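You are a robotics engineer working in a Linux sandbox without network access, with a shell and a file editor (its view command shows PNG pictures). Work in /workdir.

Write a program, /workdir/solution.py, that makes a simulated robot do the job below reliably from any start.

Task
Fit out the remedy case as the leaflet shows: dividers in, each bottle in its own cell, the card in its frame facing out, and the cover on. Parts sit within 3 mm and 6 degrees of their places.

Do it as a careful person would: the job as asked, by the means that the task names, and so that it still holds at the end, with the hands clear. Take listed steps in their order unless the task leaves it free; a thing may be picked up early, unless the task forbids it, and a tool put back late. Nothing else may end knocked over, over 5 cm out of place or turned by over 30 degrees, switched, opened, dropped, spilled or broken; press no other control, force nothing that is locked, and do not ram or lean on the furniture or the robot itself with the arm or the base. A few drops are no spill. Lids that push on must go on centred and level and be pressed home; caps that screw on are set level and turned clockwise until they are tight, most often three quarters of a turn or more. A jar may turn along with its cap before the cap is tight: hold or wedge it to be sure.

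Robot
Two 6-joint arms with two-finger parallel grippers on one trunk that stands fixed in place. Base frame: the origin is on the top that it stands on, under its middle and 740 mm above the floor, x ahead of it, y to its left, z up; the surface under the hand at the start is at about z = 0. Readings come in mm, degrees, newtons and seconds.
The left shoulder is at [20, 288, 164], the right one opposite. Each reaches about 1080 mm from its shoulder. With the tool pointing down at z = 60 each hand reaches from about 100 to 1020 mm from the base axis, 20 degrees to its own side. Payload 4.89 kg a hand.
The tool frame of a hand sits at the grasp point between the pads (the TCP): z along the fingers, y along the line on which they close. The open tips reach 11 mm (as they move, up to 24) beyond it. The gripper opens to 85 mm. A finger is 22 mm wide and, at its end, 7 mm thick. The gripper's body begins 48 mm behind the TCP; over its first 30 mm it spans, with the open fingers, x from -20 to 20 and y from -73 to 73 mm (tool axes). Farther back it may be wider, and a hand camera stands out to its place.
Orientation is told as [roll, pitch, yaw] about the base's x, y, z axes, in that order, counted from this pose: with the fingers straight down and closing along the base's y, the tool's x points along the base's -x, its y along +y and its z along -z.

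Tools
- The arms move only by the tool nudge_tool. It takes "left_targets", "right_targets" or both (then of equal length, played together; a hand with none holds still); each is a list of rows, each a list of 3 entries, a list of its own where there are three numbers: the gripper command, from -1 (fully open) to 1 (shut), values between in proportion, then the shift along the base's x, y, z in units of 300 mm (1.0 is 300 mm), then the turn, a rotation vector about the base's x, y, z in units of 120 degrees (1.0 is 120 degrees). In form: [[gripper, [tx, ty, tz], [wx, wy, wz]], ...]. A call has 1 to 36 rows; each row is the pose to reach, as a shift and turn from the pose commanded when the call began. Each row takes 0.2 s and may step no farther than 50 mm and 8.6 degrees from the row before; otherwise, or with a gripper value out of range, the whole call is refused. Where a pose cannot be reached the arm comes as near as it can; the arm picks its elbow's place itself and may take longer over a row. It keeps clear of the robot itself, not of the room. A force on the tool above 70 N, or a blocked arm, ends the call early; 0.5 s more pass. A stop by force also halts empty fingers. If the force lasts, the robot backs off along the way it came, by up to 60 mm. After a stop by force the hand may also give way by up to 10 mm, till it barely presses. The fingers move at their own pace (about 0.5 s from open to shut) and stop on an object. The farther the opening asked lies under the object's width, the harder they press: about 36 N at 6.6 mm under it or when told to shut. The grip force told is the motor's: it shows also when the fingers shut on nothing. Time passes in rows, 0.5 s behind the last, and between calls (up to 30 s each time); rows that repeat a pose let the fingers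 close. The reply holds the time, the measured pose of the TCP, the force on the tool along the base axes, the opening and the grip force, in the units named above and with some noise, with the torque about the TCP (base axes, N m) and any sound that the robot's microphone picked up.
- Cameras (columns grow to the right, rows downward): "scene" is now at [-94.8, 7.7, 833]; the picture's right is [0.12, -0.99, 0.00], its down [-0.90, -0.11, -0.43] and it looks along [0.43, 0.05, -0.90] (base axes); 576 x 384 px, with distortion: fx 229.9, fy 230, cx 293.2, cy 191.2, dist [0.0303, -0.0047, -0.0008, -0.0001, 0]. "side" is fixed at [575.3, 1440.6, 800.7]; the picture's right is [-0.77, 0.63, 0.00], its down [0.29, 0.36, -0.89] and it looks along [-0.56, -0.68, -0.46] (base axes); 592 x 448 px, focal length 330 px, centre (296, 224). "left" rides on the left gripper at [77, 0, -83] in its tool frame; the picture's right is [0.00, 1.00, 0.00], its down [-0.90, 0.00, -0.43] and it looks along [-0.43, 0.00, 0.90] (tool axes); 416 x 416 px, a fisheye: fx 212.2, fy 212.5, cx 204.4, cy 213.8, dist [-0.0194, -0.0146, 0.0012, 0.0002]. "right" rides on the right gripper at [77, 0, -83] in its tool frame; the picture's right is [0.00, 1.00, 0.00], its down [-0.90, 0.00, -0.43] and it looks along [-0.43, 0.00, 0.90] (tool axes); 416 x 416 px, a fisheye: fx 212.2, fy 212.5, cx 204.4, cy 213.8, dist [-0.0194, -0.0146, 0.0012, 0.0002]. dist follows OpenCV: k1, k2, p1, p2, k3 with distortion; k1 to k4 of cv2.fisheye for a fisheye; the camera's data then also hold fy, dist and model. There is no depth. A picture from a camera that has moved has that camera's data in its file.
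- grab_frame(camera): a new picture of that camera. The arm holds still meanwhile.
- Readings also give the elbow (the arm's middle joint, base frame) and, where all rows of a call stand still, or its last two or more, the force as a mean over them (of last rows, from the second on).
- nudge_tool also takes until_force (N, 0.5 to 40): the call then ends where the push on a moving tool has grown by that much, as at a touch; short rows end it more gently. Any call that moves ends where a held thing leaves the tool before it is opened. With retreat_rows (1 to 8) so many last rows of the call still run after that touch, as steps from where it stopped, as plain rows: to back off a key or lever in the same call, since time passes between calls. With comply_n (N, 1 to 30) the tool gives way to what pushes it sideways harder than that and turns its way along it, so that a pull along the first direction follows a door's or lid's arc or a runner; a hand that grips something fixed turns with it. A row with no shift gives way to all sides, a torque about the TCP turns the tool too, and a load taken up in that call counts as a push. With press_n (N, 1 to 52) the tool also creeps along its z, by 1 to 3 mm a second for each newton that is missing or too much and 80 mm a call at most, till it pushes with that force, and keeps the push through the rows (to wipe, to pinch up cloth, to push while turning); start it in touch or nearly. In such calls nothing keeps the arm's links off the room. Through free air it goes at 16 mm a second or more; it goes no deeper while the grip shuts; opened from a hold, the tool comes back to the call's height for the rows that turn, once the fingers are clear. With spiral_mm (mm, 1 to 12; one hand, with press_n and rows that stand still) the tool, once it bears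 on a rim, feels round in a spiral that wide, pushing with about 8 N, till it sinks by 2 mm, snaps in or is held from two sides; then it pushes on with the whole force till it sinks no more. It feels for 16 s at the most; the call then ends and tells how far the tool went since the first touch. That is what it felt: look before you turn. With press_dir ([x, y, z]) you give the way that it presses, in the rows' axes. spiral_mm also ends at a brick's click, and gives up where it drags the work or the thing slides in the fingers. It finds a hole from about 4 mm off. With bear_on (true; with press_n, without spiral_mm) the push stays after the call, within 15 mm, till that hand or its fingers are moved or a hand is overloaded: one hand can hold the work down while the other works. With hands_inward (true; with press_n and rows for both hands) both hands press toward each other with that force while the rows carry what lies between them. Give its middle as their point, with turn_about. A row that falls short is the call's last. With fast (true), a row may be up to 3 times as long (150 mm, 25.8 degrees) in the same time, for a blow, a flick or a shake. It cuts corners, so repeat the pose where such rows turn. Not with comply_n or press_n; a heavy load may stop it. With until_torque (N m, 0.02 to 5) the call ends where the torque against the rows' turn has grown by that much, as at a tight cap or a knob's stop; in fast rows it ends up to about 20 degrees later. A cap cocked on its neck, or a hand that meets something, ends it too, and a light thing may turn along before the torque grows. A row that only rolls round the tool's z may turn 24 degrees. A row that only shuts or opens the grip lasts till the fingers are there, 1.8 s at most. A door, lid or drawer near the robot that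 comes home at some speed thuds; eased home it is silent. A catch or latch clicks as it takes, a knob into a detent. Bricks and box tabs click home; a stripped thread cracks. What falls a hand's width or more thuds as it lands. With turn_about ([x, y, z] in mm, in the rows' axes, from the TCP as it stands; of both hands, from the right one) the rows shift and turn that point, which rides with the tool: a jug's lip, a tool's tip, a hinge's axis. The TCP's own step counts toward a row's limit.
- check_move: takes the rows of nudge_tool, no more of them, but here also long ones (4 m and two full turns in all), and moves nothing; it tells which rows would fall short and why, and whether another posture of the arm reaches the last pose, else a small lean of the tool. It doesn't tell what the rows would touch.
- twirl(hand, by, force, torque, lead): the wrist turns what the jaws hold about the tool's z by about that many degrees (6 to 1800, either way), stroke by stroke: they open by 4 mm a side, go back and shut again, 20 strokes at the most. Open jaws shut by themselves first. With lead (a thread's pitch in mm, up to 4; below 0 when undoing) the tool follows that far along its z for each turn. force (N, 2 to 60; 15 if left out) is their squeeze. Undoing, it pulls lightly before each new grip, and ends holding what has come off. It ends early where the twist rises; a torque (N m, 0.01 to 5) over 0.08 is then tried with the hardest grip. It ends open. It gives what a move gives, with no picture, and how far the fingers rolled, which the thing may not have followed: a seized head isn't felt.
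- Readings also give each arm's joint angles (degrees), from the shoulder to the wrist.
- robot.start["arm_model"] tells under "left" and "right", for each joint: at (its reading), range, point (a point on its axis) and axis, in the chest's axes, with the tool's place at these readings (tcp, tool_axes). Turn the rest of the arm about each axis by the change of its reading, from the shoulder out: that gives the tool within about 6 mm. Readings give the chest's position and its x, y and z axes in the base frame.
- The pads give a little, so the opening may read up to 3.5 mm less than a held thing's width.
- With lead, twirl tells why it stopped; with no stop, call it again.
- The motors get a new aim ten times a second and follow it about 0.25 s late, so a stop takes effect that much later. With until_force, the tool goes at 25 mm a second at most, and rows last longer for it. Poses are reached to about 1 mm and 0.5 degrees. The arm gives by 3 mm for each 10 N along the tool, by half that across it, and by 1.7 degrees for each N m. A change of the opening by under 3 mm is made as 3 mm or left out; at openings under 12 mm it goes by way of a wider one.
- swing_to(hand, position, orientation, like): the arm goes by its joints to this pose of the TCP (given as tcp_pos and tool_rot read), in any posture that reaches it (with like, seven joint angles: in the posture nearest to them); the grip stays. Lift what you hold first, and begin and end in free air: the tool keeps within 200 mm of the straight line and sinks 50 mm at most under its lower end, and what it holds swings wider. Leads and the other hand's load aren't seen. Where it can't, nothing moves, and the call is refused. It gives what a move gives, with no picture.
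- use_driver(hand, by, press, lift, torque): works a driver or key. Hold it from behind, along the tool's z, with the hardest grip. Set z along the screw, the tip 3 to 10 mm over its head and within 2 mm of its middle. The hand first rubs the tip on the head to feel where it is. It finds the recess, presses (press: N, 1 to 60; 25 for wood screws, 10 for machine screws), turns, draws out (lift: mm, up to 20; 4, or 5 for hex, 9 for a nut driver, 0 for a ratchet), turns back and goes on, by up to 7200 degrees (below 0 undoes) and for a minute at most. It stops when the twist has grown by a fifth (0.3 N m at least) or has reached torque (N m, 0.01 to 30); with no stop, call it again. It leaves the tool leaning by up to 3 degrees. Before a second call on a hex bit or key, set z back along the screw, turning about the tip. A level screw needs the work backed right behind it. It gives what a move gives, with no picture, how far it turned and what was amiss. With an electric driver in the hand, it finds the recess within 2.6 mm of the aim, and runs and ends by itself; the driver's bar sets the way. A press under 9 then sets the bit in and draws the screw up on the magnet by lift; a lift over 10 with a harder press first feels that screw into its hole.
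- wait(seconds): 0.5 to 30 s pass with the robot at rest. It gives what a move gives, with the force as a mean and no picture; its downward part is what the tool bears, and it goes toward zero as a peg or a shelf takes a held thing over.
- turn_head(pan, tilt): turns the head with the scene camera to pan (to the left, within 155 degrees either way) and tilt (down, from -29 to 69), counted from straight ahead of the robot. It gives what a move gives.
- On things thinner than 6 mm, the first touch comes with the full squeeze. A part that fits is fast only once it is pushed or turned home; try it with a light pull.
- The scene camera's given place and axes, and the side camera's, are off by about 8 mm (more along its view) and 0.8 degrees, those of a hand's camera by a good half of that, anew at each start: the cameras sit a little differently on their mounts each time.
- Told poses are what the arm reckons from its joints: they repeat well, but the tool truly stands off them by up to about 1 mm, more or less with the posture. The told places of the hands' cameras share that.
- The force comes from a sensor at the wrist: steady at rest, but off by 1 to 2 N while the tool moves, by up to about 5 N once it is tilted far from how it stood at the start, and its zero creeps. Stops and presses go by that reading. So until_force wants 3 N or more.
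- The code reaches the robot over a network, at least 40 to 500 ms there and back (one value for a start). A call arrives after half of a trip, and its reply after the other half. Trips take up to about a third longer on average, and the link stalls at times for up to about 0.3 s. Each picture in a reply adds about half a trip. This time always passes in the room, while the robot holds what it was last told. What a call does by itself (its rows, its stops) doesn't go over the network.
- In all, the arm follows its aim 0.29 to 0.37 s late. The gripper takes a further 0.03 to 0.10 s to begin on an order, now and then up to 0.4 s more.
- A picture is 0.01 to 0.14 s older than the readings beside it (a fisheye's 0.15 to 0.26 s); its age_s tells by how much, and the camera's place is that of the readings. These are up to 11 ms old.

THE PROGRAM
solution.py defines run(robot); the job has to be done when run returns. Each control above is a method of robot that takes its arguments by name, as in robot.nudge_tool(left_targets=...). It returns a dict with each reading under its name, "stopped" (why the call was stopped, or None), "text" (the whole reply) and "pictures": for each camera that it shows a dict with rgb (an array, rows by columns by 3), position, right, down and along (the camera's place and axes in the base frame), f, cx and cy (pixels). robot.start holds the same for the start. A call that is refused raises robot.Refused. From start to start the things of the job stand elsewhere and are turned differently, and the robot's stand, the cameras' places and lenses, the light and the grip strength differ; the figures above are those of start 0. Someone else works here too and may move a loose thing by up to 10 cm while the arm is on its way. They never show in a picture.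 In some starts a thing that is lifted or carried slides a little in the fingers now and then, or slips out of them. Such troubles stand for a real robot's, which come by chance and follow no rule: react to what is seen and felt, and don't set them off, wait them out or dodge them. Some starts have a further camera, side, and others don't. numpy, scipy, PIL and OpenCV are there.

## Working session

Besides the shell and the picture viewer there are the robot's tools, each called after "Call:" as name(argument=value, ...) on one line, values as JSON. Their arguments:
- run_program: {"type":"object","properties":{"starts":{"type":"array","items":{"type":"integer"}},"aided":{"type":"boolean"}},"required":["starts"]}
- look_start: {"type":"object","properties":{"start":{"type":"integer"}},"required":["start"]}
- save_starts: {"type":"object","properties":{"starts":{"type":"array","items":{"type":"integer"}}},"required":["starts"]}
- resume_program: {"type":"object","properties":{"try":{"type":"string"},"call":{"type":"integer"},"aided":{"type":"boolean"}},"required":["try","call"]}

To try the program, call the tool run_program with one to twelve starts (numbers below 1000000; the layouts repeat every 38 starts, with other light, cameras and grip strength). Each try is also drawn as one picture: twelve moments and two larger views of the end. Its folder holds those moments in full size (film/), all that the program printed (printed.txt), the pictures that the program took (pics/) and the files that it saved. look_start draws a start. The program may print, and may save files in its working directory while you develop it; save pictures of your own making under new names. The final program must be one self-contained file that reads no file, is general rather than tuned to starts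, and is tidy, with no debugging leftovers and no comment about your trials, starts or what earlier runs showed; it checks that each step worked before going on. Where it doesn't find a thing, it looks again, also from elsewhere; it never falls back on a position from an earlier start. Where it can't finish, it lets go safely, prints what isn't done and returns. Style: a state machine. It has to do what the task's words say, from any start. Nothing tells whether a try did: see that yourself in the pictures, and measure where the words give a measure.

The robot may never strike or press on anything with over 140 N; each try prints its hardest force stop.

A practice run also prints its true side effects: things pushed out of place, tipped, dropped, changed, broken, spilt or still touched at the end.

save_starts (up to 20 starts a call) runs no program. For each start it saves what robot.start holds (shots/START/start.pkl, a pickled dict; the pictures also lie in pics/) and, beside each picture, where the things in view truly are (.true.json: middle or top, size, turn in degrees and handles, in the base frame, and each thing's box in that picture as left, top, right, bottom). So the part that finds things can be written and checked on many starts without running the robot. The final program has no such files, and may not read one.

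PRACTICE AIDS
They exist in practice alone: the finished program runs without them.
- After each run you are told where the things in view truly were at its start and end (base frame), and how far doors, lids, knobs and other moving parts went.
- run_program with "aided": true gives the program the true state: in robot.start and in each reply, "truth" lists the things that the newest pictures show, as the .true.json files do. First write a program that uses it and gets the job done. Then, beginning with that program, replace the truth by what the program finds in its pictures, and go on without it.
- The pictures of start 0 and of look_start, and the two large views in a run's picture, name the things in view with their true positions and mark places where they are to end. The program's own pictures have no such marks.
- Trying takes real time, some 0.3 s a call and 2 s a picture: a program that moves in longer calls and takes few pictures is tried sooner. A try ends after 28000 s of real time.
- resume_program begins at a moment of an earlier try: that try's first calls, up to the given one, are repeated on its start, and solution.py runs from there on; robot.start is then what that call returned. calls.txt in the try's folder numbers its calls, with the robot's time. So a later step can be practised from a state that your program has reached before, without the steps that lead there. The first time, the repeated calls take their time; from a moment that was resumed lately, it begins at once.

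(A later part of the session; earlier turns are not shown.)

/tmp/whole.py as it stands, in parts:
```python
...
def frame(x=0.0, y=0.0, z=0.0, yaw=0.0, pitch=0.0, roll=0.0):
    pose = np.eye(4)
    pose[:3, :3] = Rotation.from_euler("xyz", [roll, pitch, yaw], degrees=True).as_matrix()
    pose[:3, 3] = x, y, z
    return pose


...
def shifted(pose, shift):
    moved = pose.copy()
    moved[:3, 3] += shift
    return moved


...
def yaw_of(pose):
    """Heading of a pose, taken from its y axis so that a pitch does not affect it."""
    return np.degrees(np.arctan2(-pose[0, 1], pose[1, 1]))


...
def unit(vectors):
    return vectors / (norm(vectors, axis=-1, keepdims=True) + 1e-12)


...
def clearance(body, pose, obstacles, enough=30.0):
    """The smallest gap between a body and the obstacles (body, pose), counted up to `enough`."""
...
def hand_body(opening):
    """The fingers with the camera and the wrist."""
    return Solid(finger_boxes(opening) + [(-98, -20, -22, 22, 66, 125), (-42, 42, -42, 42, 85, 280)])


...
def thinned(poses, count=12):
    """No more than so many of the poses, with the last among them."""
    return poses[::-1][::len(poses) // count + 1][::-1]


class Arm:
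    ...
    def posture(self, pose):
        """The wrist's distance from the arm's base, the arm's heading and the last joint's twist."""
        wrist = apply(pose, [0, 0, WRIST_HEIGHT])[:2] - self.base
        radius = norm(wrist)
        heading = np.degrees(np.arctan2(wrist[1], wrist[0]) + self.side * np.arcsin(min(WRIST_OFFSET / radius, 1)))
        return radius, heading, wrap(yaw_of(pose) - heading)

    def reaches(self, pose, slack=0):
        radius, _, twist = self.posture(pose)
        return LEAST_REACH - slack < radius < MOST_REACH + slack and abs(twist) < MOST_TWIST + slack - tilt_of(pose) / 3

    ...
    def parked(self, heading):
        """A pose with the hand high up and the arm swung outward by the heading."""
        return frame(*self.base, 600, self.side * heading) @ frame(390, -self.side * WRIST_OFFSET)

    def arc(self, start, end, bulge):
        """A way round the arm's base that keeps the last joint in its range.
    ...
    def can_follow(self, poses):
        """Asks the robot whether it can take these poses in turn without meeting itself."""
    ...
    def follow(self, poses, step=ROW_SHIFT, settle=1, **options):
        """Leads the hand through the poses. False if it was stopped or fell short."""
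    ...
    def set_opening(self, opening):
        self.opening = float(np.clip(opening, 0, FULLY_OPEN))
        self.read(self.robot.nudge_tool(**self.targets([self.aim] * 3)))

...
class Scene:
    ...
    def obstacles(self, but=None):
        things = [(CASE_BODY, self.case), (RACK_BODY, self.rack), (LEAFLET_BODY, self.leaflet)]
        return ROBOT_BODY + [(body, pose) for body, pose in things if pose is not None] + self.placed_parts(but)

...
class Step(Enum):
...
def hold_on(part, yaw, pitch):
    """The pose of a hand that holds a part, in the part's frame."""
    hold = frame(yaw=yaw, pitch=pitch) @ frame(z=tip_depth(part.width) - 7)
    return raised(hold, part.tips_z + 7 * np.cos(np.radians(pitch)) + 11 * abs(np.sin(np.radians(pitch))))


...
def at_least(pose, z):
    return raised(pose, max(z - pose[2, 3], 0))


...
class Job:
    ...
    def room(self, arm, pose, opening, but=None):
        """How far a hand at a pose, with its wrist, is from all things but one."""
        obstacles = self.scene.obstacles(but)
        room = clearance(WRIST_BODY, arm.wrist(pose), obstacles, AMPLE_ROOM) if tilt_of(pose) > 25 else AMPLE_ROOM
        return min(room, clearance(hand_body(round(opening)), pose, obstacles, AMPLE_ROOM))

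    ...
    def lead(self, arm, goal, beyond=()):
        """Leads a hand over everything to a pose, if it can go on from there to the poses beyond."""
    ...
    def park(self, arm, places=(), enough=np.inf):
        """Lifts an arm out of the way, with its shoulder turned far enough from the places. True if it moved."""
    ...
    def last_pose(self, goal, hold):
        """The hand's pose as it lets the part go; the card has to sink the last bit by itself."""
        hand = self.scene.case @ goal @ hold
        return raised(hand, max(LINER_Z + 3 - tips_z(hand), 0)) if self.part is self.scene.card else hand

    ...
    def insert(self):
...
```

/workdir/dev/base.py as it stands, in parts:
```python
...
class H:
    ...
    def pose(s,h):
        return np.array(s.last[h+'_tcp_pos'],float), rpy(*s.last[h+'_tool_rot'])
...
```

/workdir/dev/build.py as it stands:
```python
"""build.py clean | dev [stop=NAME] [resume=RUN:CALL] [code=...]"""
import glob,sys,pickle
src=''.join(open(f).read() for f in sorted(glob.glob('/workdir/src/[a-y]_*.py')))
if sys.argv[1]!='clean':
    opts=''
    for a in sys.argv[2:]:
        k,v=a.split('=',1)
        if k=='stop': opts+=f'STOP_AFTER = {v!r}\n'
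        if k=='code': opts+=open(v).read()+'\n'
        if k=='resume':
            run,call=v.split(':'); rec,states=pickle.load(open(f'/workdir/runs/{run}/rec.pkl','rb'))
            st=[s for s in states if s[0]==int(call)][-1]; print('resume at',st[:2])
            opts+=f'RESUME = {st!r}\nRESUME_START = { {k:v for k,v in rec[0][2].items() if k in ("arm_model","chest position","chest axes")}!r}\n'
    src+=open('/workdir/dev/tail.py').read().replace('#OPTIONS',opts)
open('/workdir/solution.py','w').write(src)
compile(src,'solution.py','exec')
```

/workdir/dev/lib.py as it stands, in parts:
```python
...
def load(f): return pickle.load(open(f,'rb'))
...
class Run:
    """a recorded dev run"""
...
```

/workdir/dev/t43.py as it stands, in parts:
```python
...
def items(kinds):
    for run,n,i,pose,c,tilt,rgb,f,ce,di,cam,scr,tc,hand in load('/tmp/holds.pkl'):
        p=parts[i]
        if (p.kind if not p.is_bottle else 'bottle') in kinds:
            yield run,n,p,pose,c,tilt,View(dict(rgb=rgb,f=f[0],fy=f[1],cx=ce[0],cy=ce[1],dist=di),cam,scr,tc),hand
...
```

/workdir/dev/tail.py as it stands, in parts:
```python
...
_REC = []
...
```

View /workdir/v/a.png

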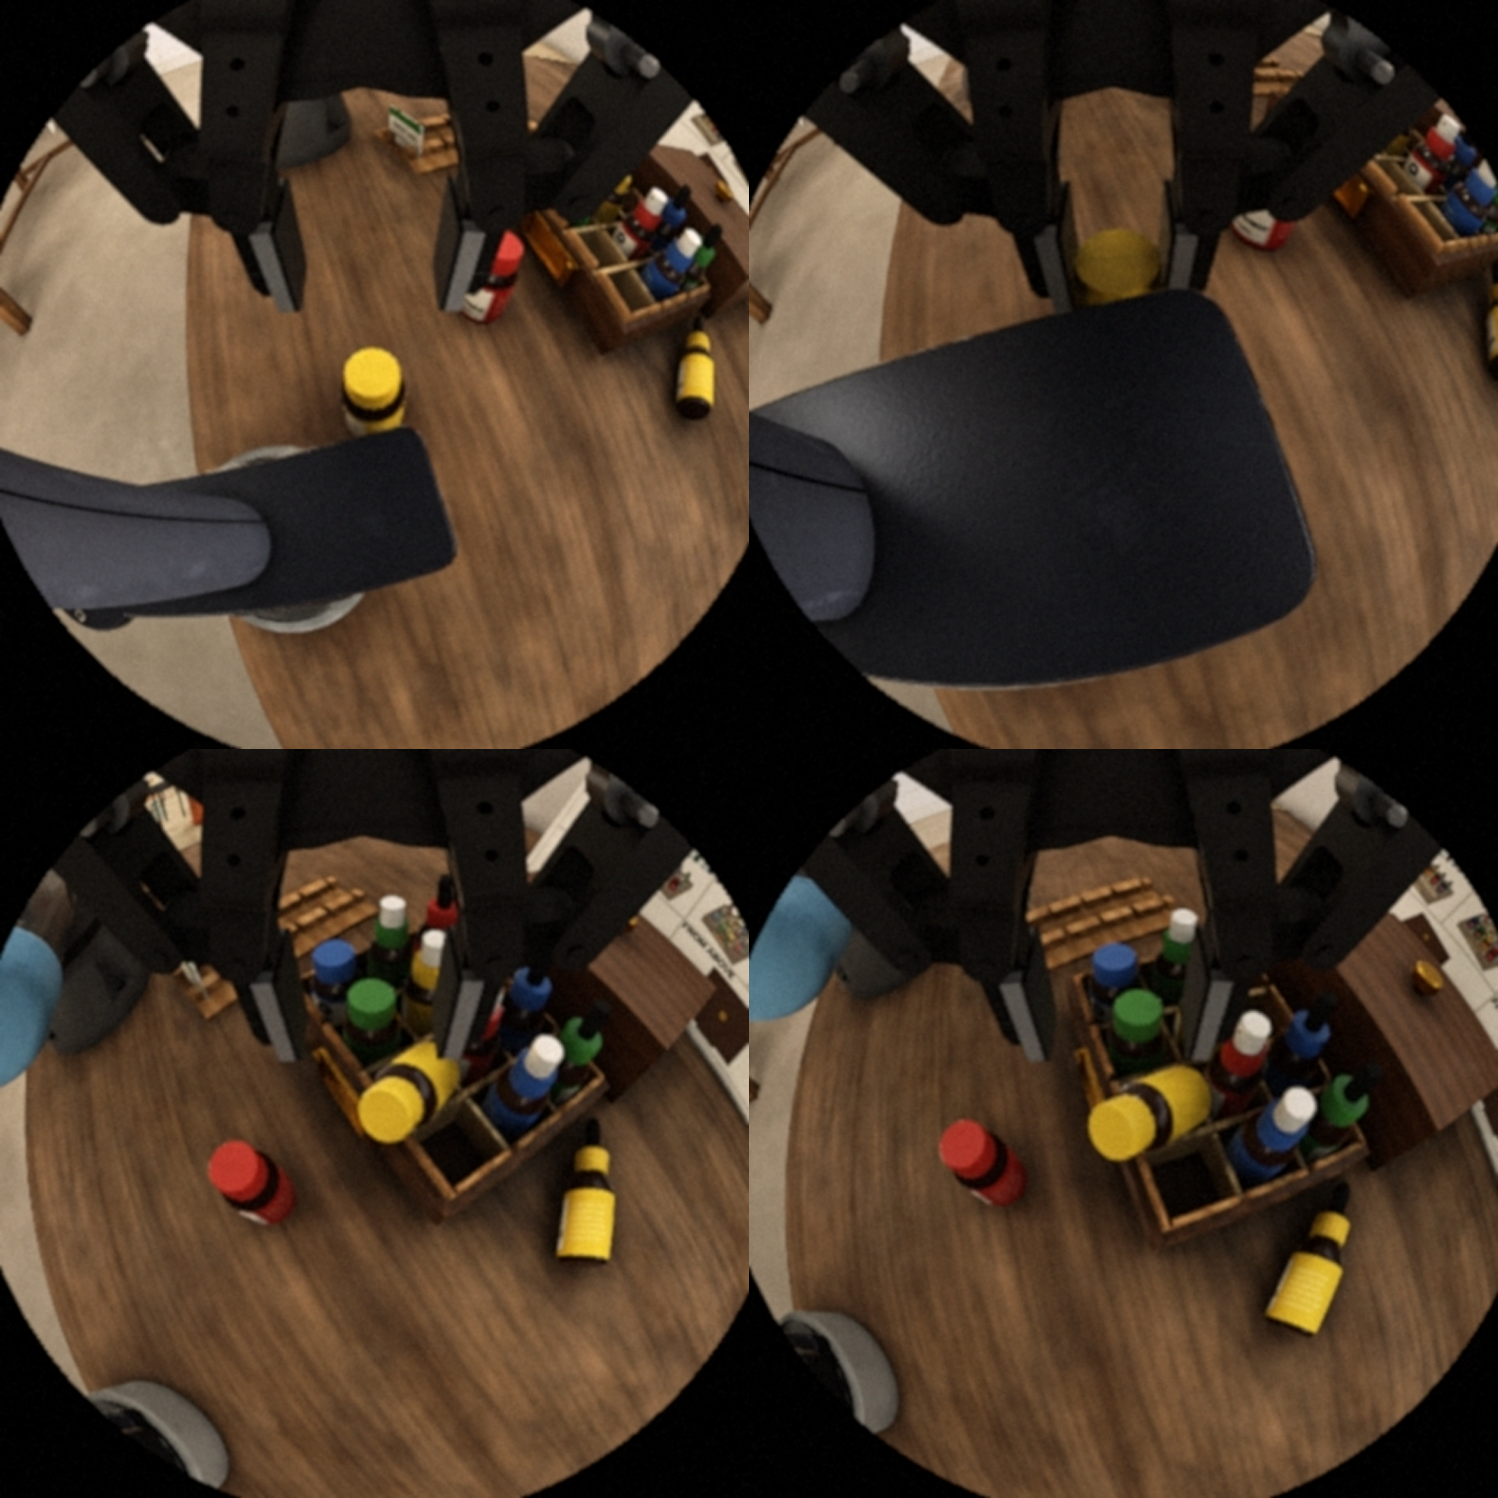

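```bash
cd /workdir/dev; cat > /tmp/t.py <<'E'
import sys; sys.path.insert(0,'/workdir/dev')
from lib import *
r=Run('026_start23')
job=r.job(696); part=job.part=job.scene.card; job.is_direct=True
for arm in job.arms:
  for yaw in (0,180):
    for pitch in (-45,-38,-30,-20,-10,0,10,17,24,31,38,45,52):
        hold=hold_on(part,yaw,pitch); hand=part.pose@hold
        if arm.posture(hand)[0]>900 or arm.posture(hand)[0]<200: continue
        last=job.last_pose(part.home,hold)
        rooms=[round(clearance(hand_body(16),hand,[ob],99)) for ob in job.scene.obstacles(part)[:7]]
        print(arm.name,yaw,pitch,np.round(arm.posture(hand)),arm.reaches(hand),round(job.room(arm,hand,16,part),1),rooms,'| end',np.round(arm.posture(last)),arm.reaches(last),round(job.room(arm,last,12,part),1))
E
python3 /tmp/t.py
```

```text
left 0 -45 [303.  66. 173.] False 10.0 [99, 99, 99, 46, 99, 99, 20] | end [536. -41. 133.] True 0.6
left 0 -38 [281.  66. 173.] False 10.0 [99, 99, 99, 46, 99, 99, 19] | end [516. -39. 131.] True 2.4
left 0 -30 [254.  67. 172.] False 10.0 [99, 99, 99, 41, 99, 99, 18] | end [491. -36. 129.] True 3.0
left 0 -20 [217.  69. 170.] False 10.0 [99, 99, 99, 32, 99, 99, 17] | end [459. -32. 124.] True 3.0
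left 180 17 [205.  70. -11.] False 6.4 [99, 99, 99, 6, 99, 99, 17] | end [449. -30. -57.] True 3.0
left 180 24 [232.  68.  -9.] True 10.0 [99, 99, 99, 13, 99, 99, 17] | end [472. -34. -54.] True 3.0
left 180 31 [257.  67.  -8.] True 10.0 [99, 99, 99, 21, 99, 99, 18] | end [495. -36. -51.] True 3.0
left 180 38 [281.  66.  -7.] True 10.0 [99, 99, 99, 31, 99, 99, 19] | end [516. -39. -49.] True 2.4
left 180 45 [303.  66.  -7.] True 10.0 [99, 99, 99, 43, 99, 99, 20] | end [536. -41. -47.] True 0.6
left 180 52 [323.  65.  -6.] True 10.0 [99, 99, 99, 46, 99, 99, 21] | end [554. -42. -45.] True -0.9
right 0 0 [887.  72. 167.] False 5.1 [99, 99, 99, 5, 99, 99, 16] | end [655.  51.  41.] True 3.0
right 0 10 [845.  73. 166.] False -14.5 [99, 99, 99, -14, 99, 99, 16] | end [694.  54.  39.] True 3.0
right 0 17 [817.  73. 165.] False -20.4 [99, 99, 99, -20, 99, 99, 17] | end [721.  55.  37.] True 3.0
right 0 24 [790.  74. 165.] False -22.1 [99, 99, 99, -22, 99, 99, 17] | end [748.  57.  36.] True 3.0
right 0 31 [765.  75. 164.] False -29.0 [99, 99, 99, -29, 99, 99, 18] | end [773.  58.  35.] True 3.0
right 0 38 [741.  75. 164.] False -34.4 [99, 99, 99, -34, 99, 99, 19] | end [797.  59.  34.] True 3.0
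right 0 45 [720.  76. 163.] False -38.2 [99, 99, 99, -38, 99, 99, 20] | end [819.  60.  33.] True 1.8
right 0 52 [702.  76. 163.] False -40.5 [99, 99, 99, -41, 99, 94, 21] | end [838.  61.  32.] True 0.5
right 180 -45 [720.  76. -17.] True -38.2 [99, 99, 99, -38, 99, 89, 20] | end [ 819.   60. -147.] True 1.8
right 180 -38 [741.  75. -16.] True -34.4 [99, 99, 99, -34, 99, 94, 19] | end [ 797.   59. -146.] True 3.0
right 180 -30 [768.  74. -16.] True -28.1 [99, 99, 99, -28, 99, 99, 18] | end [ 770.   58. -145.] True 3.0
right 180 -20 [805.  74. -15.] True -20.6 [99, 99, 99, -21, 99, 99, 17] | end [ 733.   56. -143.] True 3.0
right 180 -10 [845.  73. -14.] True -14.5 [99, 99, 99, -14, 99, 99, 16] | end [ 694.   54. -141.] True 3.0
right 180 0 [887.  72. -13.] False -0.4 [99, 99, 99, 0, 99, 99, 16] | end [ 655.   51. -139.] True 3.0
```

```bash
cd /workdir/dev; cat > /tmp/t.py <<'E'
import sys; sys.path.insert(0,'/workdir/dev')
from lib import *
r=Run('026_start23')
print(r.rec[0][2]['arm_model']['left'])
E
python3 /tmp/t.py; cat events.py; for n in 018 019 020 021 022 023 024; do python3 events.py $n 2>/dev/null; done | cut -c1-160 | head -90
```

```text
{'at': [-26.21, -15.53, 0.0, 102.19, 86.75, 89.98, -26.19], 'range': [[-170.0, 170.0], [-95.0, 112.0], [0.0, 0.0], [2.0, 164.0], [-66.0, 273.0], [-170.0, 170.0], [-175.0, 175.0]], 'point': [[60.0, 420.0, 0.0], [120.9, 296.2, 0.0], [120.9, 296.2, 0.0], [-39.0, 363.5, 409.5], [312.1, 536.3, 432.4], [368.2, 422.3, 432.4], [458.1, 466.5, 332.6]], 'axis': [[0.0, 0.0, -1.0], [-0.4416, 0.8972, 0.0], [0.0, 0.0, 0.0], [-0.4416, 0.8972, 0.0], [0.4416, -0.8972, 0.0], [0.8972, 0.4416, 0.0017], [-0.0017, -0.0004, 1.0]], 'slides': [False, False, False, False, False, False, False], 'tcp': [458.3, 466.6, 190.5], 'tool_axes': [[-1.0, -0.0003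, -0.0017], [-0.0003, 1.0, 0.0004], [0.0017, 0.0004, -1.0]]}
"""events.py RUNNO: slides, slips and moves"""
import sys; sys.path.insert(0,'/workdir/dev')
from lib import *
for d in sorted(glob.glob(f'/workdir/runs/{sys.argv[1]}_start*'),key=lambda d:int(d.split('start')[1])):
    r=Run(os.path.basename(d)); out=[]; names=[p.name for p in make_parts()]; parts=make_parts(); first={}
    sts=[(n,name,pickle.loads(b)) for n,name,b in r.states]
    for k,(n,name,st) in enumerate(sts):
        if name=='carry' and sts[k-1][1]=='grasp': hold=st['job']['hold']
        if name=='release' and st['part']!=17:
            p=parts[st['part']]; dz=(st['arms'][st['arm']]['pose']@inv(hold))[2,3]-p.home[2,3]
            if abs(dz)>2: out.append('slid %s %.1f #%d'%(names[st['part']],dz,n))
        if k and name=='choose' and sts[k-1][1] in('carry','insert'): out.append('LOST %s #%d'%(names[st['part']],n))
        poses={nm:q['pose'] for nm,q in zip(names,st['parts']) if not q['fitted'] and (name=='grasp' or nm!=names[st['part'] or 0]) and 'bottle' in nm or nm=='cover' and not st['job']['holding'] and not q['fitted'] and name not in('check',)}
        poses.update(case=st['scene']['case'],rack=st['scene']['rack'])
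        for nm,T in poses.items():
            if T is None: continue
            if nm in first and norm(first[nm][:2,3]-T[:2,3])>12: out.append('moved %s %s #%d'%(nm,(T-first[nm])[:2,3].round(0),n))
            first[nm]=T
    print(d.split('start')[1],'; '.join(out))
5 
0 moved green pill bottle [323. -80.] #419; moved green pill bottle [-324.   79.] #487
3 
4 slid short divider 3 3.4 #170
6 
7 
9 
10 
11 
12 moved red pill bottle [ 69. 269.] #281; moved red pill bottle [ -67. -268.] #392
13 
15 moved green dropper bottle [103. 297.] #498; moved yellow pill bottle [-190.  220.] #521
17 slid long divider 2 3.2 #101; slid green pill bottle 4.0 #348; moved red pill bottle [ 98. -40.] #391; moved cover [ 14. -51.] #484
18 
19 slid short divider 3 5.6 #171
21 
25 
26 slid red spray bottle 2.1 #293
27 
28 moved green dropper bottle [-25. 145.] #387
29 
30 
32 slid short divider 2 3.9 #145; slid short divider 3 2.1 #185
2 slid long divider 2 7.8 #95
3 slid green dropper bottle 2.7 #263
8 
18 moved green dropper bottle [129.  69.] #390; moved red pill bottle [-161.   86.] #390
19 slid yellow spray bottle 6.1 #332; moved red dropper bottle [-92. 242.] #446; moved red spray bottle [191.  44.] #446; moved red pill bottle [96. 61.] #446
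21 
30 slid short divider 2 3.8 #147; slid blue pill bottle 8.2 #328; moved red pill bottle [-255.  303.] #388
31 
34 
35 
36 slid short divider 1 6.2 #120; slid short divider 3 4.2 #188; slid red pill bottle 2.5 #535; moved red pill bottle [ 12. 250.] #544
37 
3 moved blue pill bottle [-147. -100.] #404
1 
2 slid short divider 1 3.7 #120; moved red dropper bottle [-6. 28.] #224; moved green dropper bottle [27.  7.] #320; slid green spray bottle 3.0 #347; moved yel
5 moved red dropper bottle [-18.  19.] #220; moved green dropper bottle [19. 18.] #316; moved yellow spray bottle [25.  7.] #395; moved green pill bottle [38.  
14 moved red dropper bottle [27. 15.] #249; moved green dropper bottle [26.  7.] #346; moved yellow spray bottle [28.  6.] #432; moved green pill bottle [-38. -
21 moved red dropper bottle [19. 20.] #228; moved green dropper bottle [27. 14.] #324; moved yellow spray bottle [-21. -21.] #403
31 moved red dropper bottle [-13.  25.] #220; moved green dropper bottle [-14.  24.] #329; moved yellow spray bottle [14. 24.] #401; moved green pill bottle [18
33 slid long divider 1 4.8 #70; moved red dropper bottle [ 13. -22.] #220; moved green dropper bottle [20. 19.] #308; moved yellow spray bottle [26.  6.] #387; 
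34 slid short divider 3 3.9 #170; moved red dropper bottle [-19.  20.] #220; moved green dropper bottle [ 41. -11.] #322; moved yellow spray bottle [30.  0.] #4
1 
3 
5 slid short divider 2 4.4 #322
14 moved rack [  -4. -102.] #380
22 
30 slid short divider 2 2.9 #327
34 slid short divider 3 4.8 #402
36 
```

```bash
cd /workdir; cat > dev/probe1.py <<'E'
def _probe(self):
    arm, part = self.arms[0], self.scene.card
    self.park(self.arms[1]); self.park(arm)
    arm.set_opening(16)
    arm.follow([frame(430, 330, 300)])
    res = {}
    for r in _RS:
        for rel in range(0, 180, 15):
            pose = frame(60, 420, 6, 0) @ frame(r, 0, 0, rel)
            for yaw, pitch in itertools.product((0, 180), (-45, -38, -30, -20, -10, 0, 10, 17, 24, 31, 38, 45, 52, 60)):
                hold = hold_on(part, yaw, pitch); hand = pose @ hold
                rad, _, tw = arm.posture(hand)
                if rad < 205 or abs(tw) > 176: continue
                top = at_least(hand, 160)
                far = shifted(top, np.r_[unit(top[:2, 3] - arm.base) * 150, 60])
                ok = arm.can_follow([*thinned(arm.arc(arm.aim, far, 0), 14), far, top, hand, at_least(hand, 130 + hold[2, 3])])
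                res[r, rel, yaw, pitch] = (ok, rad, tw, arm.robot.r and _REC[-1][2] and _REC[-1][2]["text"][:200])
    pickle.dump(res, open("res.pkl", "wb"))
    return Step.DONE
def _survey(self):
    global _RS
    key = int(self.arms[0].robot.start["left_tcp_pos"][0] * 10) % 4
    _RS = (110, 130, 150, 170, 190, 215)
    return _probe(self)
Job.survey = _survey
E
python3 dev/build.py dev code=dev/probe1.py
```

```text
(no output)
```

Call:
run_program(starts=[23], aided=true)

```text
start 23: the program ran to its end; ended at 372 s after 879 calls; force stops 0; side effects: none; picture: runs/027_start23/film.png
truly, at the start (base frame, mm): walnut remedy case middle [292.0, 163.0, 24.0], turned 93.0 degrees; long divider middle [323.0, 382.0, 22.0], turned -121.0 degrees; long divider middle [354.0, 364.0, 22.0], turned -121.0 degrees; short divider middle [231.0, 437.0, 22.0], turned -121.0 degrees; short divider middle [261.0, 419.0, 22.0], turned -121.0 degrees; short divider middle [292.0, 401.0, 22.0], turned -121.0 degrees; yarrow dropper bottle middle [173.0, -100.0, 52.0], turned 169.0 degrees; arnica dropper bottle middle [443.0, -60.0, 52.0], turned -163.0 degrees; valerian dropper bottle middle [253.0, -126.0, 52.0], turned -176.0 degrees; nettle dropper bottle middle [512.0, -15.0, 52.0], turned -121.0 degrees; sage spray bottle middle [161.0, -18.0, 47.0], turned -73.0 degrees; chamomile spray bottle middle [390.0, 14.0, 47.0], turned 116.0 degrees; hawthorn spray bottle middle [374.0, -90.0, 47.0], turned -120.0 degrees; juniper spray bottle middle [62.0, -133.0, 47.0], turned 64.0 degrees; skullcap pill bottle middle [343.0, -180.0, 35.0], turned 89.0 degrees; fennel pill bottle middle [162.0, 185.0, 35.0], turned -8.0 degrees
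truly, at the end (base frame, mm): walnut remedy case middle [292.0, 163.0, 24.0], turned 93.0 degrees; long divider middle [323.0, 382.0, 22.0], turned -121.0 degrees; long divider middle [354.0, 364.0, 22.0], turned -121.0 degrees; short divider middle [231.0, 437.0, 22.0], turned -121.0 degrees; short divider middle [261.0, 419.0, 22.0], turned -121.0 degrees; short divider middle [292.0, 401.0, 22.0], turned -121.0 degrees; yarrow dropper bottle middle [173.0, -100.0, 52.0], turned 169.0 degrees; arnica dropper bottle middle [443.0, -60.0, 52.0], turned -163.0 degrees; valerian dropper bottle middle [253.0, -126.0, 52.0], turned -176.0 degrees; nettle dropper bottle middle [512.0, -15.0, 52.0], turned -121.0 degrees; sage spray bottle middle [161.0, -18.0, 47.0], turned -73.0 degrees; chamomile spray bottle middle [390.0, 14.0, 47.0], turned 116.0 degrees; hawthorn spray bottle middle [374.0, -90.0, 47.0], turned -120.0 degrees; juniper spray bottle middle [62.0, -133.0, 47.0], turned 64.0 degrees; skullcap pill bottle middle [343.0, -180.0, 35.0], turned 89.0 degrees; fennel pill bottle middle [162.0, 185.0, 35.0], turned -8.0 degrees
calls 879 real 414 cpu 7 tries 0000000000000000000
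```

```bash
cd /workdir/dev; cat > t52.py <<'E'
from lib import *
res=load('/workdir/runs/027_start23/res.pkl')
for r in (110,130,150,170,190,215):
    for rel in range(0,180,15):
        ok=[(k[2],k[3],round(v[2])) for k,v in res.items() if k[:2]==(r,rel) and v[0]]
        f=lambda y:' '.join('%d%s'%(p,'*' if abs(t)>166-abs(p)/3 else '') for yy,p,t in ok if yy==y)
        print(r,rel,'|',f(0),'|',f(180))
S=load('surveys.pkl'); S.update({k:(f'026_start{k}',60) for k in (16,20,23,24)})
out=[]
for k in sorted(S):
    run,call=S[k]; job=Run(run).job(call+1); P=job.scene.card.pose; d=P[:2,3]-(60,420)
    out.append((round(norm(d)),round((yaw_of(P)-np.degrees(np.arctan2(d[1],d[0])))%180),k))
print(sorted(out))
E
python3 t52.py
```

```text
110 0 |  | 
110 15 |  | 
110 30 |  | 
110 45 |  | 
110 60 |  | 
110 75 |  | 
110 90 |  | 
110 105 |  | 
110 120 |  | 
110 135 |  | 
110 150 |  | 
110 165 |  | 
130 0 | 31 38 45 52 60 | -45* -38 -30
130 15 | 31 38 45 52 60 | -45* -38* -30
130 30 | 52 60 | 
130 45 |  | 
130 60 |  | 
130 75 |  | 
130 90 |  | 
130 105 | -45 | 45 52 60
130 120 | -45 -38 | 31 38 45 52 60
130 135 | -45 -38 -30 | 24 31 38 45 52 60
130 150 | -45 -38 -30 | 31 38 45 52 60
130 165 | -45 -38 -30 | 31 38 45 52 60
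150 0 | 17 24 31 38 45 52 60 | -45* -38* -30 -20
150 15 | 24 31 38 45 52 60 | -45* -38* -30* -20
150 30 | 31 38 45 52 60 | 
150 45 |  | 
150 60 |  | 
150 75 |  | 
150 90 |  | 60
150 105 | -45 -38 | 38 45 52 60
150 120 | -45 -38 -30 | 31 38 45 52 60
150 135 | -45 -38 -30 -20 | 24 31 38 45 52 60
150 150 | -45 -38 -30 -20 | 24 31 38 45 52 60
150 165 | -45 -38 -30 -20 | 17 24 31 38 45 52 60
170 0 | 10 17 24 31 38 45 52 60 | -45* -38* -30 -20 -10
170 15 | 17 24 31 38 45 52 60 | -45* -38* -30* -20 -10
170 30 | 24 31 38 45 52 60 | 
170 45 | 31 38 45 52 60 | 
170 60 |  | 
170 75 |  | 
170 90 |  | 52 60
170 105 | -45 -38 -30 | 31 38 45 52 60
170 120 | -45 -38 -30 -20 | 24 31 38 45 52 60
170 135 | -45 -38 -30 -20 | 17 24 31 38 45 52 60
170 150 | -45 -38 -30 -20 | 17 24 31 38 45 52 60
170 165 | -45 -38 -30 -20 -10 | 10 17 24 31 38 45 52 60
190 0 | 10 17 24 31 38 45 52 60 | -45* -38* -30 -20 -10
190 15 | 17 24 31 38 45 52 60 | -45* -38* -30* -20* -10
190 30 | 17 24 31 38 45 52 60 | 
190 45 | 24 31 38 45 52 60 | 
190 60 | 31 38 45 52 60 | -45* -38* -30* -20*
190 75 |  | 
190 90 | -45 | 45 52 60
190 105 | -45 -38 -30 | 24 31 38 45 52 60
190 120 | -45 -38 -30 -20 | 17 24 31 38 45 52 60
190 135 | -45 -38 -30 -20 -10 | 10 17 24 31 38 45 52 60
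190 150 | -45 -38 -30 -20 -10 | 10 17 24 31 38 45 52 60
190 165 | -45 -38 -30 -20 -10 | 10 17 24 31 38 45 52 60
215 0 | 10 17 24 31 38 45 52 60 | -45* -38* -30* -20 -10
215 15 | 10 17 24 31 38 45 52 60 | -45* -38* -30* -20* -10
215 30 | 10 17 24 31 38 45 52 60 | 
215 45 | 10 17 24 31 38 45 52 60 | -20* -10*
215 60 | 17 24 31 38 45 52 60 | -45* -38* -30* -20* -10*
215 75 | 10 17 24 31 38 45 52 60 | -45* -38* -30* -20 -10
215 90 | -45 -38 -30 10 17 24 | -20 -10 31 38 45 52 60
215 105 | -45 -38 -30 -20 -10 | 10 17 24 31 38 45 52 60
215 120 | -45 -38 -30 -20 -10 | 10 17 24 31 38 45 52 60
215 135 | -45 -38 -30 -20 -10 | 10 17 24 31 38 45 52 60
215 150 | -45 -38 -30 -20 -10 | 10 17 24 31 38 45 52 60
215 165 | -45* -38 -30 -20 -10 | 10 17 24 31 38 45 52 60
[(141, 135, 14), (142, 138, 2), (144, 45, 23), (148, 134, 32), (148, 158, 31), (152, 88, 3), (157, 135, 17), (159, 108, 21), (159, 154, 29), (165, 66, 20), (171, 146, 0), (177, 128, 27), (178, 143, 19), (179, 66, 1), (179, 93, 22), (185, 171, 34), (189, 51, 30), (198, 100, 12), (201, 86, 6), (203, 170, 25), (211, 178, 8), (212, 151, 9), (213, 133, 7), (216, 2, 33), (222, 171, 15), (236, 3, 36), (238, 165, 28), (244, 173, 4), (259, 152, 13), (261, 109, 26), (270, 117, 16), (293, 123, 10), (294, 170, 18), (302, 91, 5), (308, 173, 37), (310, 149, 11), (314, 170, 35), (397, 161, 24)]
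```

```bash
cd /workdir; cat > dev/probe2.py <<'E'
def _survey(self):
    arm, part, left = self.arms[1], self.scene.card, self.arms[0]
    self.park(arm); self.park(left)
    arm.set_opening(16)
    pose = frame(200, 455.8, 6, -121)
    for heading in (130, 165):
        self.lead(left, left.parked(heading))
        arm.follow(arm.arc(arm.aim, frame(330, 250, 250, 60), 0))
        for yaw, pitch, off in itertools.product((0, 180), (0, 5, 10, 15), (-14, 0, 14)):
            hold = frame(off) @ hold_on(part, yaw, pitch if yaw == 0 else -pitch); hand = pose @ hold
            rad, _, tw = arm.posture(hand)
            top = at_least(hand, 160)
            ok = arm.can_follow([*thinned(arm.arc(arm.aim, top, 60), 14), top, hand, at_least(hand, 130 + hold[2, 3])])
            print(heading, yaw, pitch, off, round(rad), round(tw), round(self.room(arm, hand, 16, part)), ok, "" if ok else _REC[-1][2]["text"][30:130])
    return Step.DONE
Job.survey = _survey
E
python3 dev/build.py dev code=dev/probe2.py
```

```text
(no output)
```

Call:
run_program(starts=[23], aided=true)

```text
start 23: the program ran to its end; ended at 45 s after 59 calls; force stops 0; side effects: none; picture: runs/028_start23/film.png
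truly, at the start (base frame, mm): walnut remedy case middle [292.0, 163.0, 24.0], turned 93.0 degrees; long divider middle [323.0, 382.0, 22.0], turned -121.0 degrees; long divider middle [354.0, 364.0, 22.0], turned -121.0 degrees; short divider middle [231.0, 437.0, 22.0], turned -121.0 degrees; short divider middle [261.0, 419.0, 22.0], turned -121.0 degrees; short divider middle [292.0, 401.0, 22.0], turned -121.0 degrees; yarrow dropper bottle middle [173.0, -100.0, 52.0], turned 169.0 degrees; arnica dropper bottle middle [443.0, -60.0, 52.0], turned -163.0 degrees; valerian dropper bottle middle [253.0, -126.0, 52.0], turned -176.0 degrees; nettle dropper bottle middle [512.0, -15.0, 52.0], turned -121.0 degrees; sage spray bottle middle [161.0, -18.0, 47.0], turned -73.0 degrees; chamomile spray bottle middle [390.0, 14.0, 47.0], turned 116.0 degrees; hawthorn spray bottle middle [374.0, -90.0, 47.0], turned -120.0 degrees; juniper spray bottle middle [62.0, -133.0, 47.0], turned 64.0 degrees; skullcap pill bottle middle [343.0, -180.0, 35.0], turned 89.0 degrees; fennel pill bottle middle [162.0, 185.0, 35.0], turned -8.0 degrees
truly, at the end (base frame, mm): walnut remedy case middle [292.0, 163.0, 24.0], turned 93.0 degrees; long divider middle [323.0, 382.0, 22.0], turned -121.0 degrees; long divider middle [354.0, 364.0, 22.0], turned -121.0 degrees; short divider middle [231.0, 437.0, 22.0], turned -121.0 degrees; short divider middle [261.0, 419.0, 22.0], turned -121.0 degrees; short divider middle [292.0, 401.0, 22.0], turned -121.0 degrees; yarrow dropper bottle middle [173.0, -100.0, 52.0], turned 169.0 degrees; arnica dropper bottle middle [443.0, -60.0, 52.0], turned -163.0 degrees; valerian dropper bottle middle [253.0, -126.0, 52.0], turned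 -176.0 degrees; nettle dropper bottle middle [512.0, -15.0, 52.0], turned -121.0 degrees; sage spray bottle middle [161.0, -18.0, 47.0], turned -73.0 degrees; chamomile spray bottle middle [390.0, 14.0, 47.0], turned 116.0 degrees; hawthorn spray bottle middle [374.0, -90.0, 47.0], turned -120.0 degrees; juniper spray bottle middle [62.0, -133.0, 47.0], turned 64.0 degrees; skullcap pill bottle middle [343.0, -180.0, 35.0], turned 89.0 degrees; fennel pill bottle middle [162.0, 185.0, 35.0], turned -8.0 degrees
5 (row 12: the arm would meet the other arm; short by 5.0 mm and 2.0 degrees; anothe
165 0 10 -14 858 166 -8 False ow 12, 13, 14, 15 (row 12: the arm would meet the other arm; short by 8.0 mm and 3.0 degrees; no cle
165 0 10 0 845 166 -14 False ow 14, 15 (row 14: the arm would meet the other arm; short by 103.0 mm and 0.0 degrees; another post
165 0 10 14 832 166 -19 False ow 12, 13, 14, 15 (row 12: the arm would meet the other arm; short by 10.0 mm and 4.0 degrees; anoth
165 0 15 -14 838 166 -16 False ow 12, 13, 14, 15 (row 12: the arm would meet the other arm; short by 4.0 mm and 2.0 degrees; anothe
165 0 15 0 825 166 -19 False ow 12, 13, 14, 15 (row 12: the arm would meet the other arm; short by 6.0 mm and 3.0 degrees; anothe
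165 0 15 14 812 165 -22 False ow 12, 13, 14, 15 (row 12: the arm would meet the other arm; short by 15.0 mm and 7.0 degrees; no cl
165 180 0 -14 900 -13 2 False ow 7, 8, 9, 10 (row 7: the arm would meet the robot's body; short by 46.0 mm and 0.0 degrees; no cle
165 180 0 0 887 -13 0 False ow 7, 8, 9, 10 (row 7: the arm would meet the robot's body; short by 34.0 mm and 0.0 degrees; no cle
165 180 0 14 874 -13 -4 False ow 7, 8, 9, 10 (row 7: the arm would meet the robot's body; short by 22.0 mm and 0.0 degrees; no cle
165 180 5 -14 879 -13 0 False ow 7, 8, 9, 10 (row 7: the arm would meet the robot's body; short by 26.0 mm and 0.0 degrees; no cle
165 180 5 0 866 -14 -6 False ow 7, 8, 9, 10 (row 7: the arm would meet the robot's body; short by 13.0 mm and 0.0 degrees; no cle
165 180 5 14 853 -14 -13 False ow 7, 8, 9, 10 (row 7: the arm would meet the other arm; short by 7.0 mm and 0.0 degrees; another po
165 180 10 -14 858 -14 -8 False ow 7, 8, 9, 10 (row 7: the arm would meet the other arm; short by 6.0 mm and 0.0 degrees; no clear p
165 180 10 0 845 -14 -14 False ow 9, 10 (row 9: the arm would meet the other arm; short by 104.0 mm and 0.0 degrees; another postur
165 180 10 14 832 -14 -19 False ow 7, 8, 9, 10 (row 7: the arm would meet the other arm; short by 12.0 mm and 0.0 degrees; another p
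165 180 15 -14 838 -14 -16 False ow 7, 8, 9, 10 (row 7: the arm would meet the other arm; short by 4.0 mm and 0.0 degrees; another po
165 180 15 0 825 -14 -19 False ow 7, 8, 9, 10 (row 7: the arm would meet the other arm; short by 9.0 mm and 0.0 degrees; another po
165 180 15 14 812 -15 -22 False ow 7, 8, 9, 10 (row 7: the arm would meet the other arm; short by 18.0 mm and 1.0 degrees; no clear 
calls 59 real 60 cpu 1 tries 0000000000000000000
```

```bash
cd /workdir; cat runs/028_start23/printed.txt | cut -c1-130
```

```text
130 0 0 -14 900 167 10 False ow 10, 11, 12, 13, 14, 15 (row 10: the arm would meet the other arm; short by 19.0 mm and 9.0 degree
130 0 0 0 887 167 5 False ow 10, 11, 12, 13, 14, 15 (row 10: the arm would meet the other arm; short by 19.0 mm and 9.0 degree
130 0 0 14 874 167 -4 False ow 10, 11, 12, 13, 14, 15 (row 10: the arm would meet the other arm; short by 19.0 mm and 9.0 degree
130 0 5 -14 879 167 3 False ow 10, 11, 12, 13, 14, 15 (row 10: the arm would meet the other arm; short by 21.0 mm and 10.0 degre
130 0 5 0 866 166 -6 False ow 10, 11, 12, 13, 14, 15 (row 10: the arm would meet the other arm; short by 21.0 mm and 10.0 degre
130 0 5 14 853 166 -13 False ow 10, 11, 12, 13, 14, 15 (row 10: the arm would meet the other arm; short by 21.0 mm and 10.0 degre
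130 0 10 -14 858 166 -8 False ow 10, 11, 12, 13, 14, 15 (row 10: the arm would meet the other arm; short by 24.0 mm and 11.0 degre
130 0 10 0 845 166 -14 False ow 10, 11, 12, 13, 14, 15 (row 10: the arm would meet the other arm; short by 24.0 mm and 11.0 degre
130 0 10 14 832 166 -19 False ow 10, 11, 12, 13, 14, 15 (row 10: the arm would meet the other arm; short by 23.0 mm and 11.0 degre
130 0 15 -14 838 166 -16 False ow 10, 11, 12, 13, 14, 15 (row 10: the arm would meet the other arm; short by 26.0 mm and 13.0 degr
130 0 15 0 825 166 -19 False ow 10, 11, 12, 13, 14, 15 (row 10: the arm would meet the other arm; short by 26.0 mm and 13.0 degre
130 0 15 14 812 165 -22 False ow 10, 11, 12, 13, 14, 15 (row 10: the arm would meet the other arm; short by 25.0 mm and 13.0 degre
130 180 0 -14 900 -13 2 False ow 6, 7, 8, 9, 10 (row 6: the arm would meet the other arm; short by 34.0 mm and 0.0 degrees; no cle
130 180 0 0 887 -13 0 False ow 6, 7, 8, 9, 10 (row 6: the arm would meet the other arm; short by 33.0 mm and 0.0 degrees; no cle
130 180 0 14 874 -13 -4 False ow 6, 7, 8, 9, 10 (row 6: the arm would meet the other arm; short by 30.0 mm and 0.0 degrees; no cle
130 180 5 -14 879 -13 0 False ow 6, 7, 8, 9, 10 (row 6: the arm would meet the other arm; short by 33.0 mm and 0.0 degrees; no cle
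130 180 5 0 866 -14 -6 False ow 6, 7, 8, 9, 10 (row 6: the arm would meet the other arm; short by 31.0 mm and 0.0 degrees; no cle
130 180 5 14 853 -14 -13 False ow 6, 7, 8, 9, 10 (row 6: the arm would meet the other arm; short by 27.0 mm and 0.0 degrees; no cl
130 180 10 -14 858 -14 -8 False ow 6, 7, 8, 9, 10 (row 6: the arm would meet the other arm; short by 32.0 mm and 1.0 degrees; no c
130 180 10 0 845 -14 -14 False ow 6, 7, 8, 9, 10 (row 6: the arm would meet the other arm; short by 29.0 mm and 1.0 degrees; no cl
130 180 10 14 832 -14 -19 False ow 6, 7, 8, 9, 10 (row 6: the arm would meet the other arm; short by 24.0 mm and 1.0 degrees; no c
130 180 15 -14 838 -14 -16 False ow 6, 7, 8, 9, 10 (row 6: the arm would meet the other arm; short by 31.0 mm and 1.0 degrees; no 
130 180 15 0 825 -14 -19 False ow 6, 7, 8, 9, 10 (row 6: the arm would meet the other arm; short by 26.0 mm and 1.0 degrees; no cl
130 180 15 14 812 -15 -22 False ow 6, 7, 8, 9, 10 (row 6: the arm would meet the other arm; short by 20.0 mm and 1.0 degrees; no c
165 0 0 -14 900 167 10 False ow 11, 12, 13, 14, 15 (row 11: the arm would meet the robot's body; short by 10.0 mm and 5.0 degrees
165 0 0 0 887 167 5 False ow 12, 13, 14, 15 (row 12: the arm would meet the robot's body; short by 33.0 mm and 14.0 degrees; n
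165 0 0 14 874 167 -4 False ow 12, 13, 14, 15 (row 12: the arm would meet the robot's body; short by 21.0 mm and 9.0 degrees; no
165 0 5 -14 879 167 3 False ow 12, 13, 14, 15 (row 12: the arm would meet the robot's body; short by 30.0 mm and 13.0 degrees; n
165 0 5 0 866 166 -6 False ow 12, 13, 14, 15 (row 12: the arm would meet the robot's body; short by 15.0 mm and 7.0 degrees; no
165 0 5 14 853 166 -13 False ow 12, 13, 14, 15 (row 12: the arm would meet the other arm; short by 5.0 mm and 2.0 degrees; anothe
165 0 10 -14 858 166 -8 False ow 12, 13, 14, 15 (row 12: the arm would meet the other arm; short by 8.0 mm and 3.0 degrees; no cle
165 0 10 0 845 166 -14 False ow 14, 15 (row 14: the arm would meet the other arm; short by 103.0 mm and 0.0 degrees; another post
165 0 10 14 832 166 -19 False ow 12, 13, 14, 15 (row 12: the arm would meet the other arm; short by 10.0 mm and 4.0 degrees; anoth
165 0 15 -14 838 166 -16 False ow 12, 13, 14, 15 (row 12: the arm would meet the other arm; short by 4.0 mm and 2.0 degrees; anoth
165 0 15 0 825 166 -19 False ow 12, 13, 14, 15 (row 12: the arm would meet the other arm; short by 6.0 mm and 3.0 degrees; anothe
165 0 15 14 812 165 -22 False ow 12, 13, 14, 15 (row 12: the arm would meet the other arm; short by 15.0 mm and 7.0 degrees; no cl
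165 180 0 -14 900 -13 2 False ow 7, 8, 9, 10 (row 7: the arm would meet the robot's body; short by 46.0 mm and 0.0 degrees; no cle
165 180 0 0 887 -13 0 False ow 7, 8, 9, 10 (row 7: the arm would meet the robot's body; short by 34.0 mm and 0.0 degrees; no cle
165 180 0 14 874 -13 -4 False ow 7, 8, 9, 10 (row 7: the arm would meet the robot's body; short by 22.0 mm and 0.0 degrees; no cle
165 180 5 -14 879 -13 0 False ow 7, 8, 9, 10 (row 7: the arm would meet the robot's body; short by 26.0 mm and 0.0 degrees; no cle
165 180 5 0 866 -14 -6 False ow 7, 8, 9, 10 (row 7: the arm would meet the robot's body; short by 13.0 mm and 0.0 degrees; no cle
165 180 5 14 853 -14 -13 False ow 7, 8, 9, 10 (row 7: the arm would meet the other arm; short by 7.0 mm and 0.0 degrees; another p
165 180 10 -14 858 -14 -8 False ow 7, 8, 9, 10 (row 7: the arm would meet the other arm; short by 6.0 mm and 0.0 degrees; no clear
165 180 10 0 845 -14 -14 False ow 9, 10 (row 9: the arm would meet the other arm; short by 104.0 mm and 0.0 degrees; another postu
165 180 10 14 832 -14 -19 False ow 7, 8, 9, 10 (row 7: the arm would meet the other arm; short by 12.0 mm and 0.0 degrees; another
165 180 15 -14 838 -14 -16 False ow 7, 8, 9, 10 (row 7: the arm would meet the other arm; short by 4.0 mm and 0.0 degrees; another
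165 180 15 0 825 -14 -19 False ow 7, 8, 9, 10 (row 7: the arm would meet the other arm; short by 9.0 mm and 0.0 degrees; another p
165 180 15 14 812 -15 -22 False ow 7, 8, 9, 10 (row 7: the arm would meet the other arm; short by 18.0 mm and 1.0 degrees; no clea
calls 59 real 60 cpu 1 tries 0000000000000000000
```

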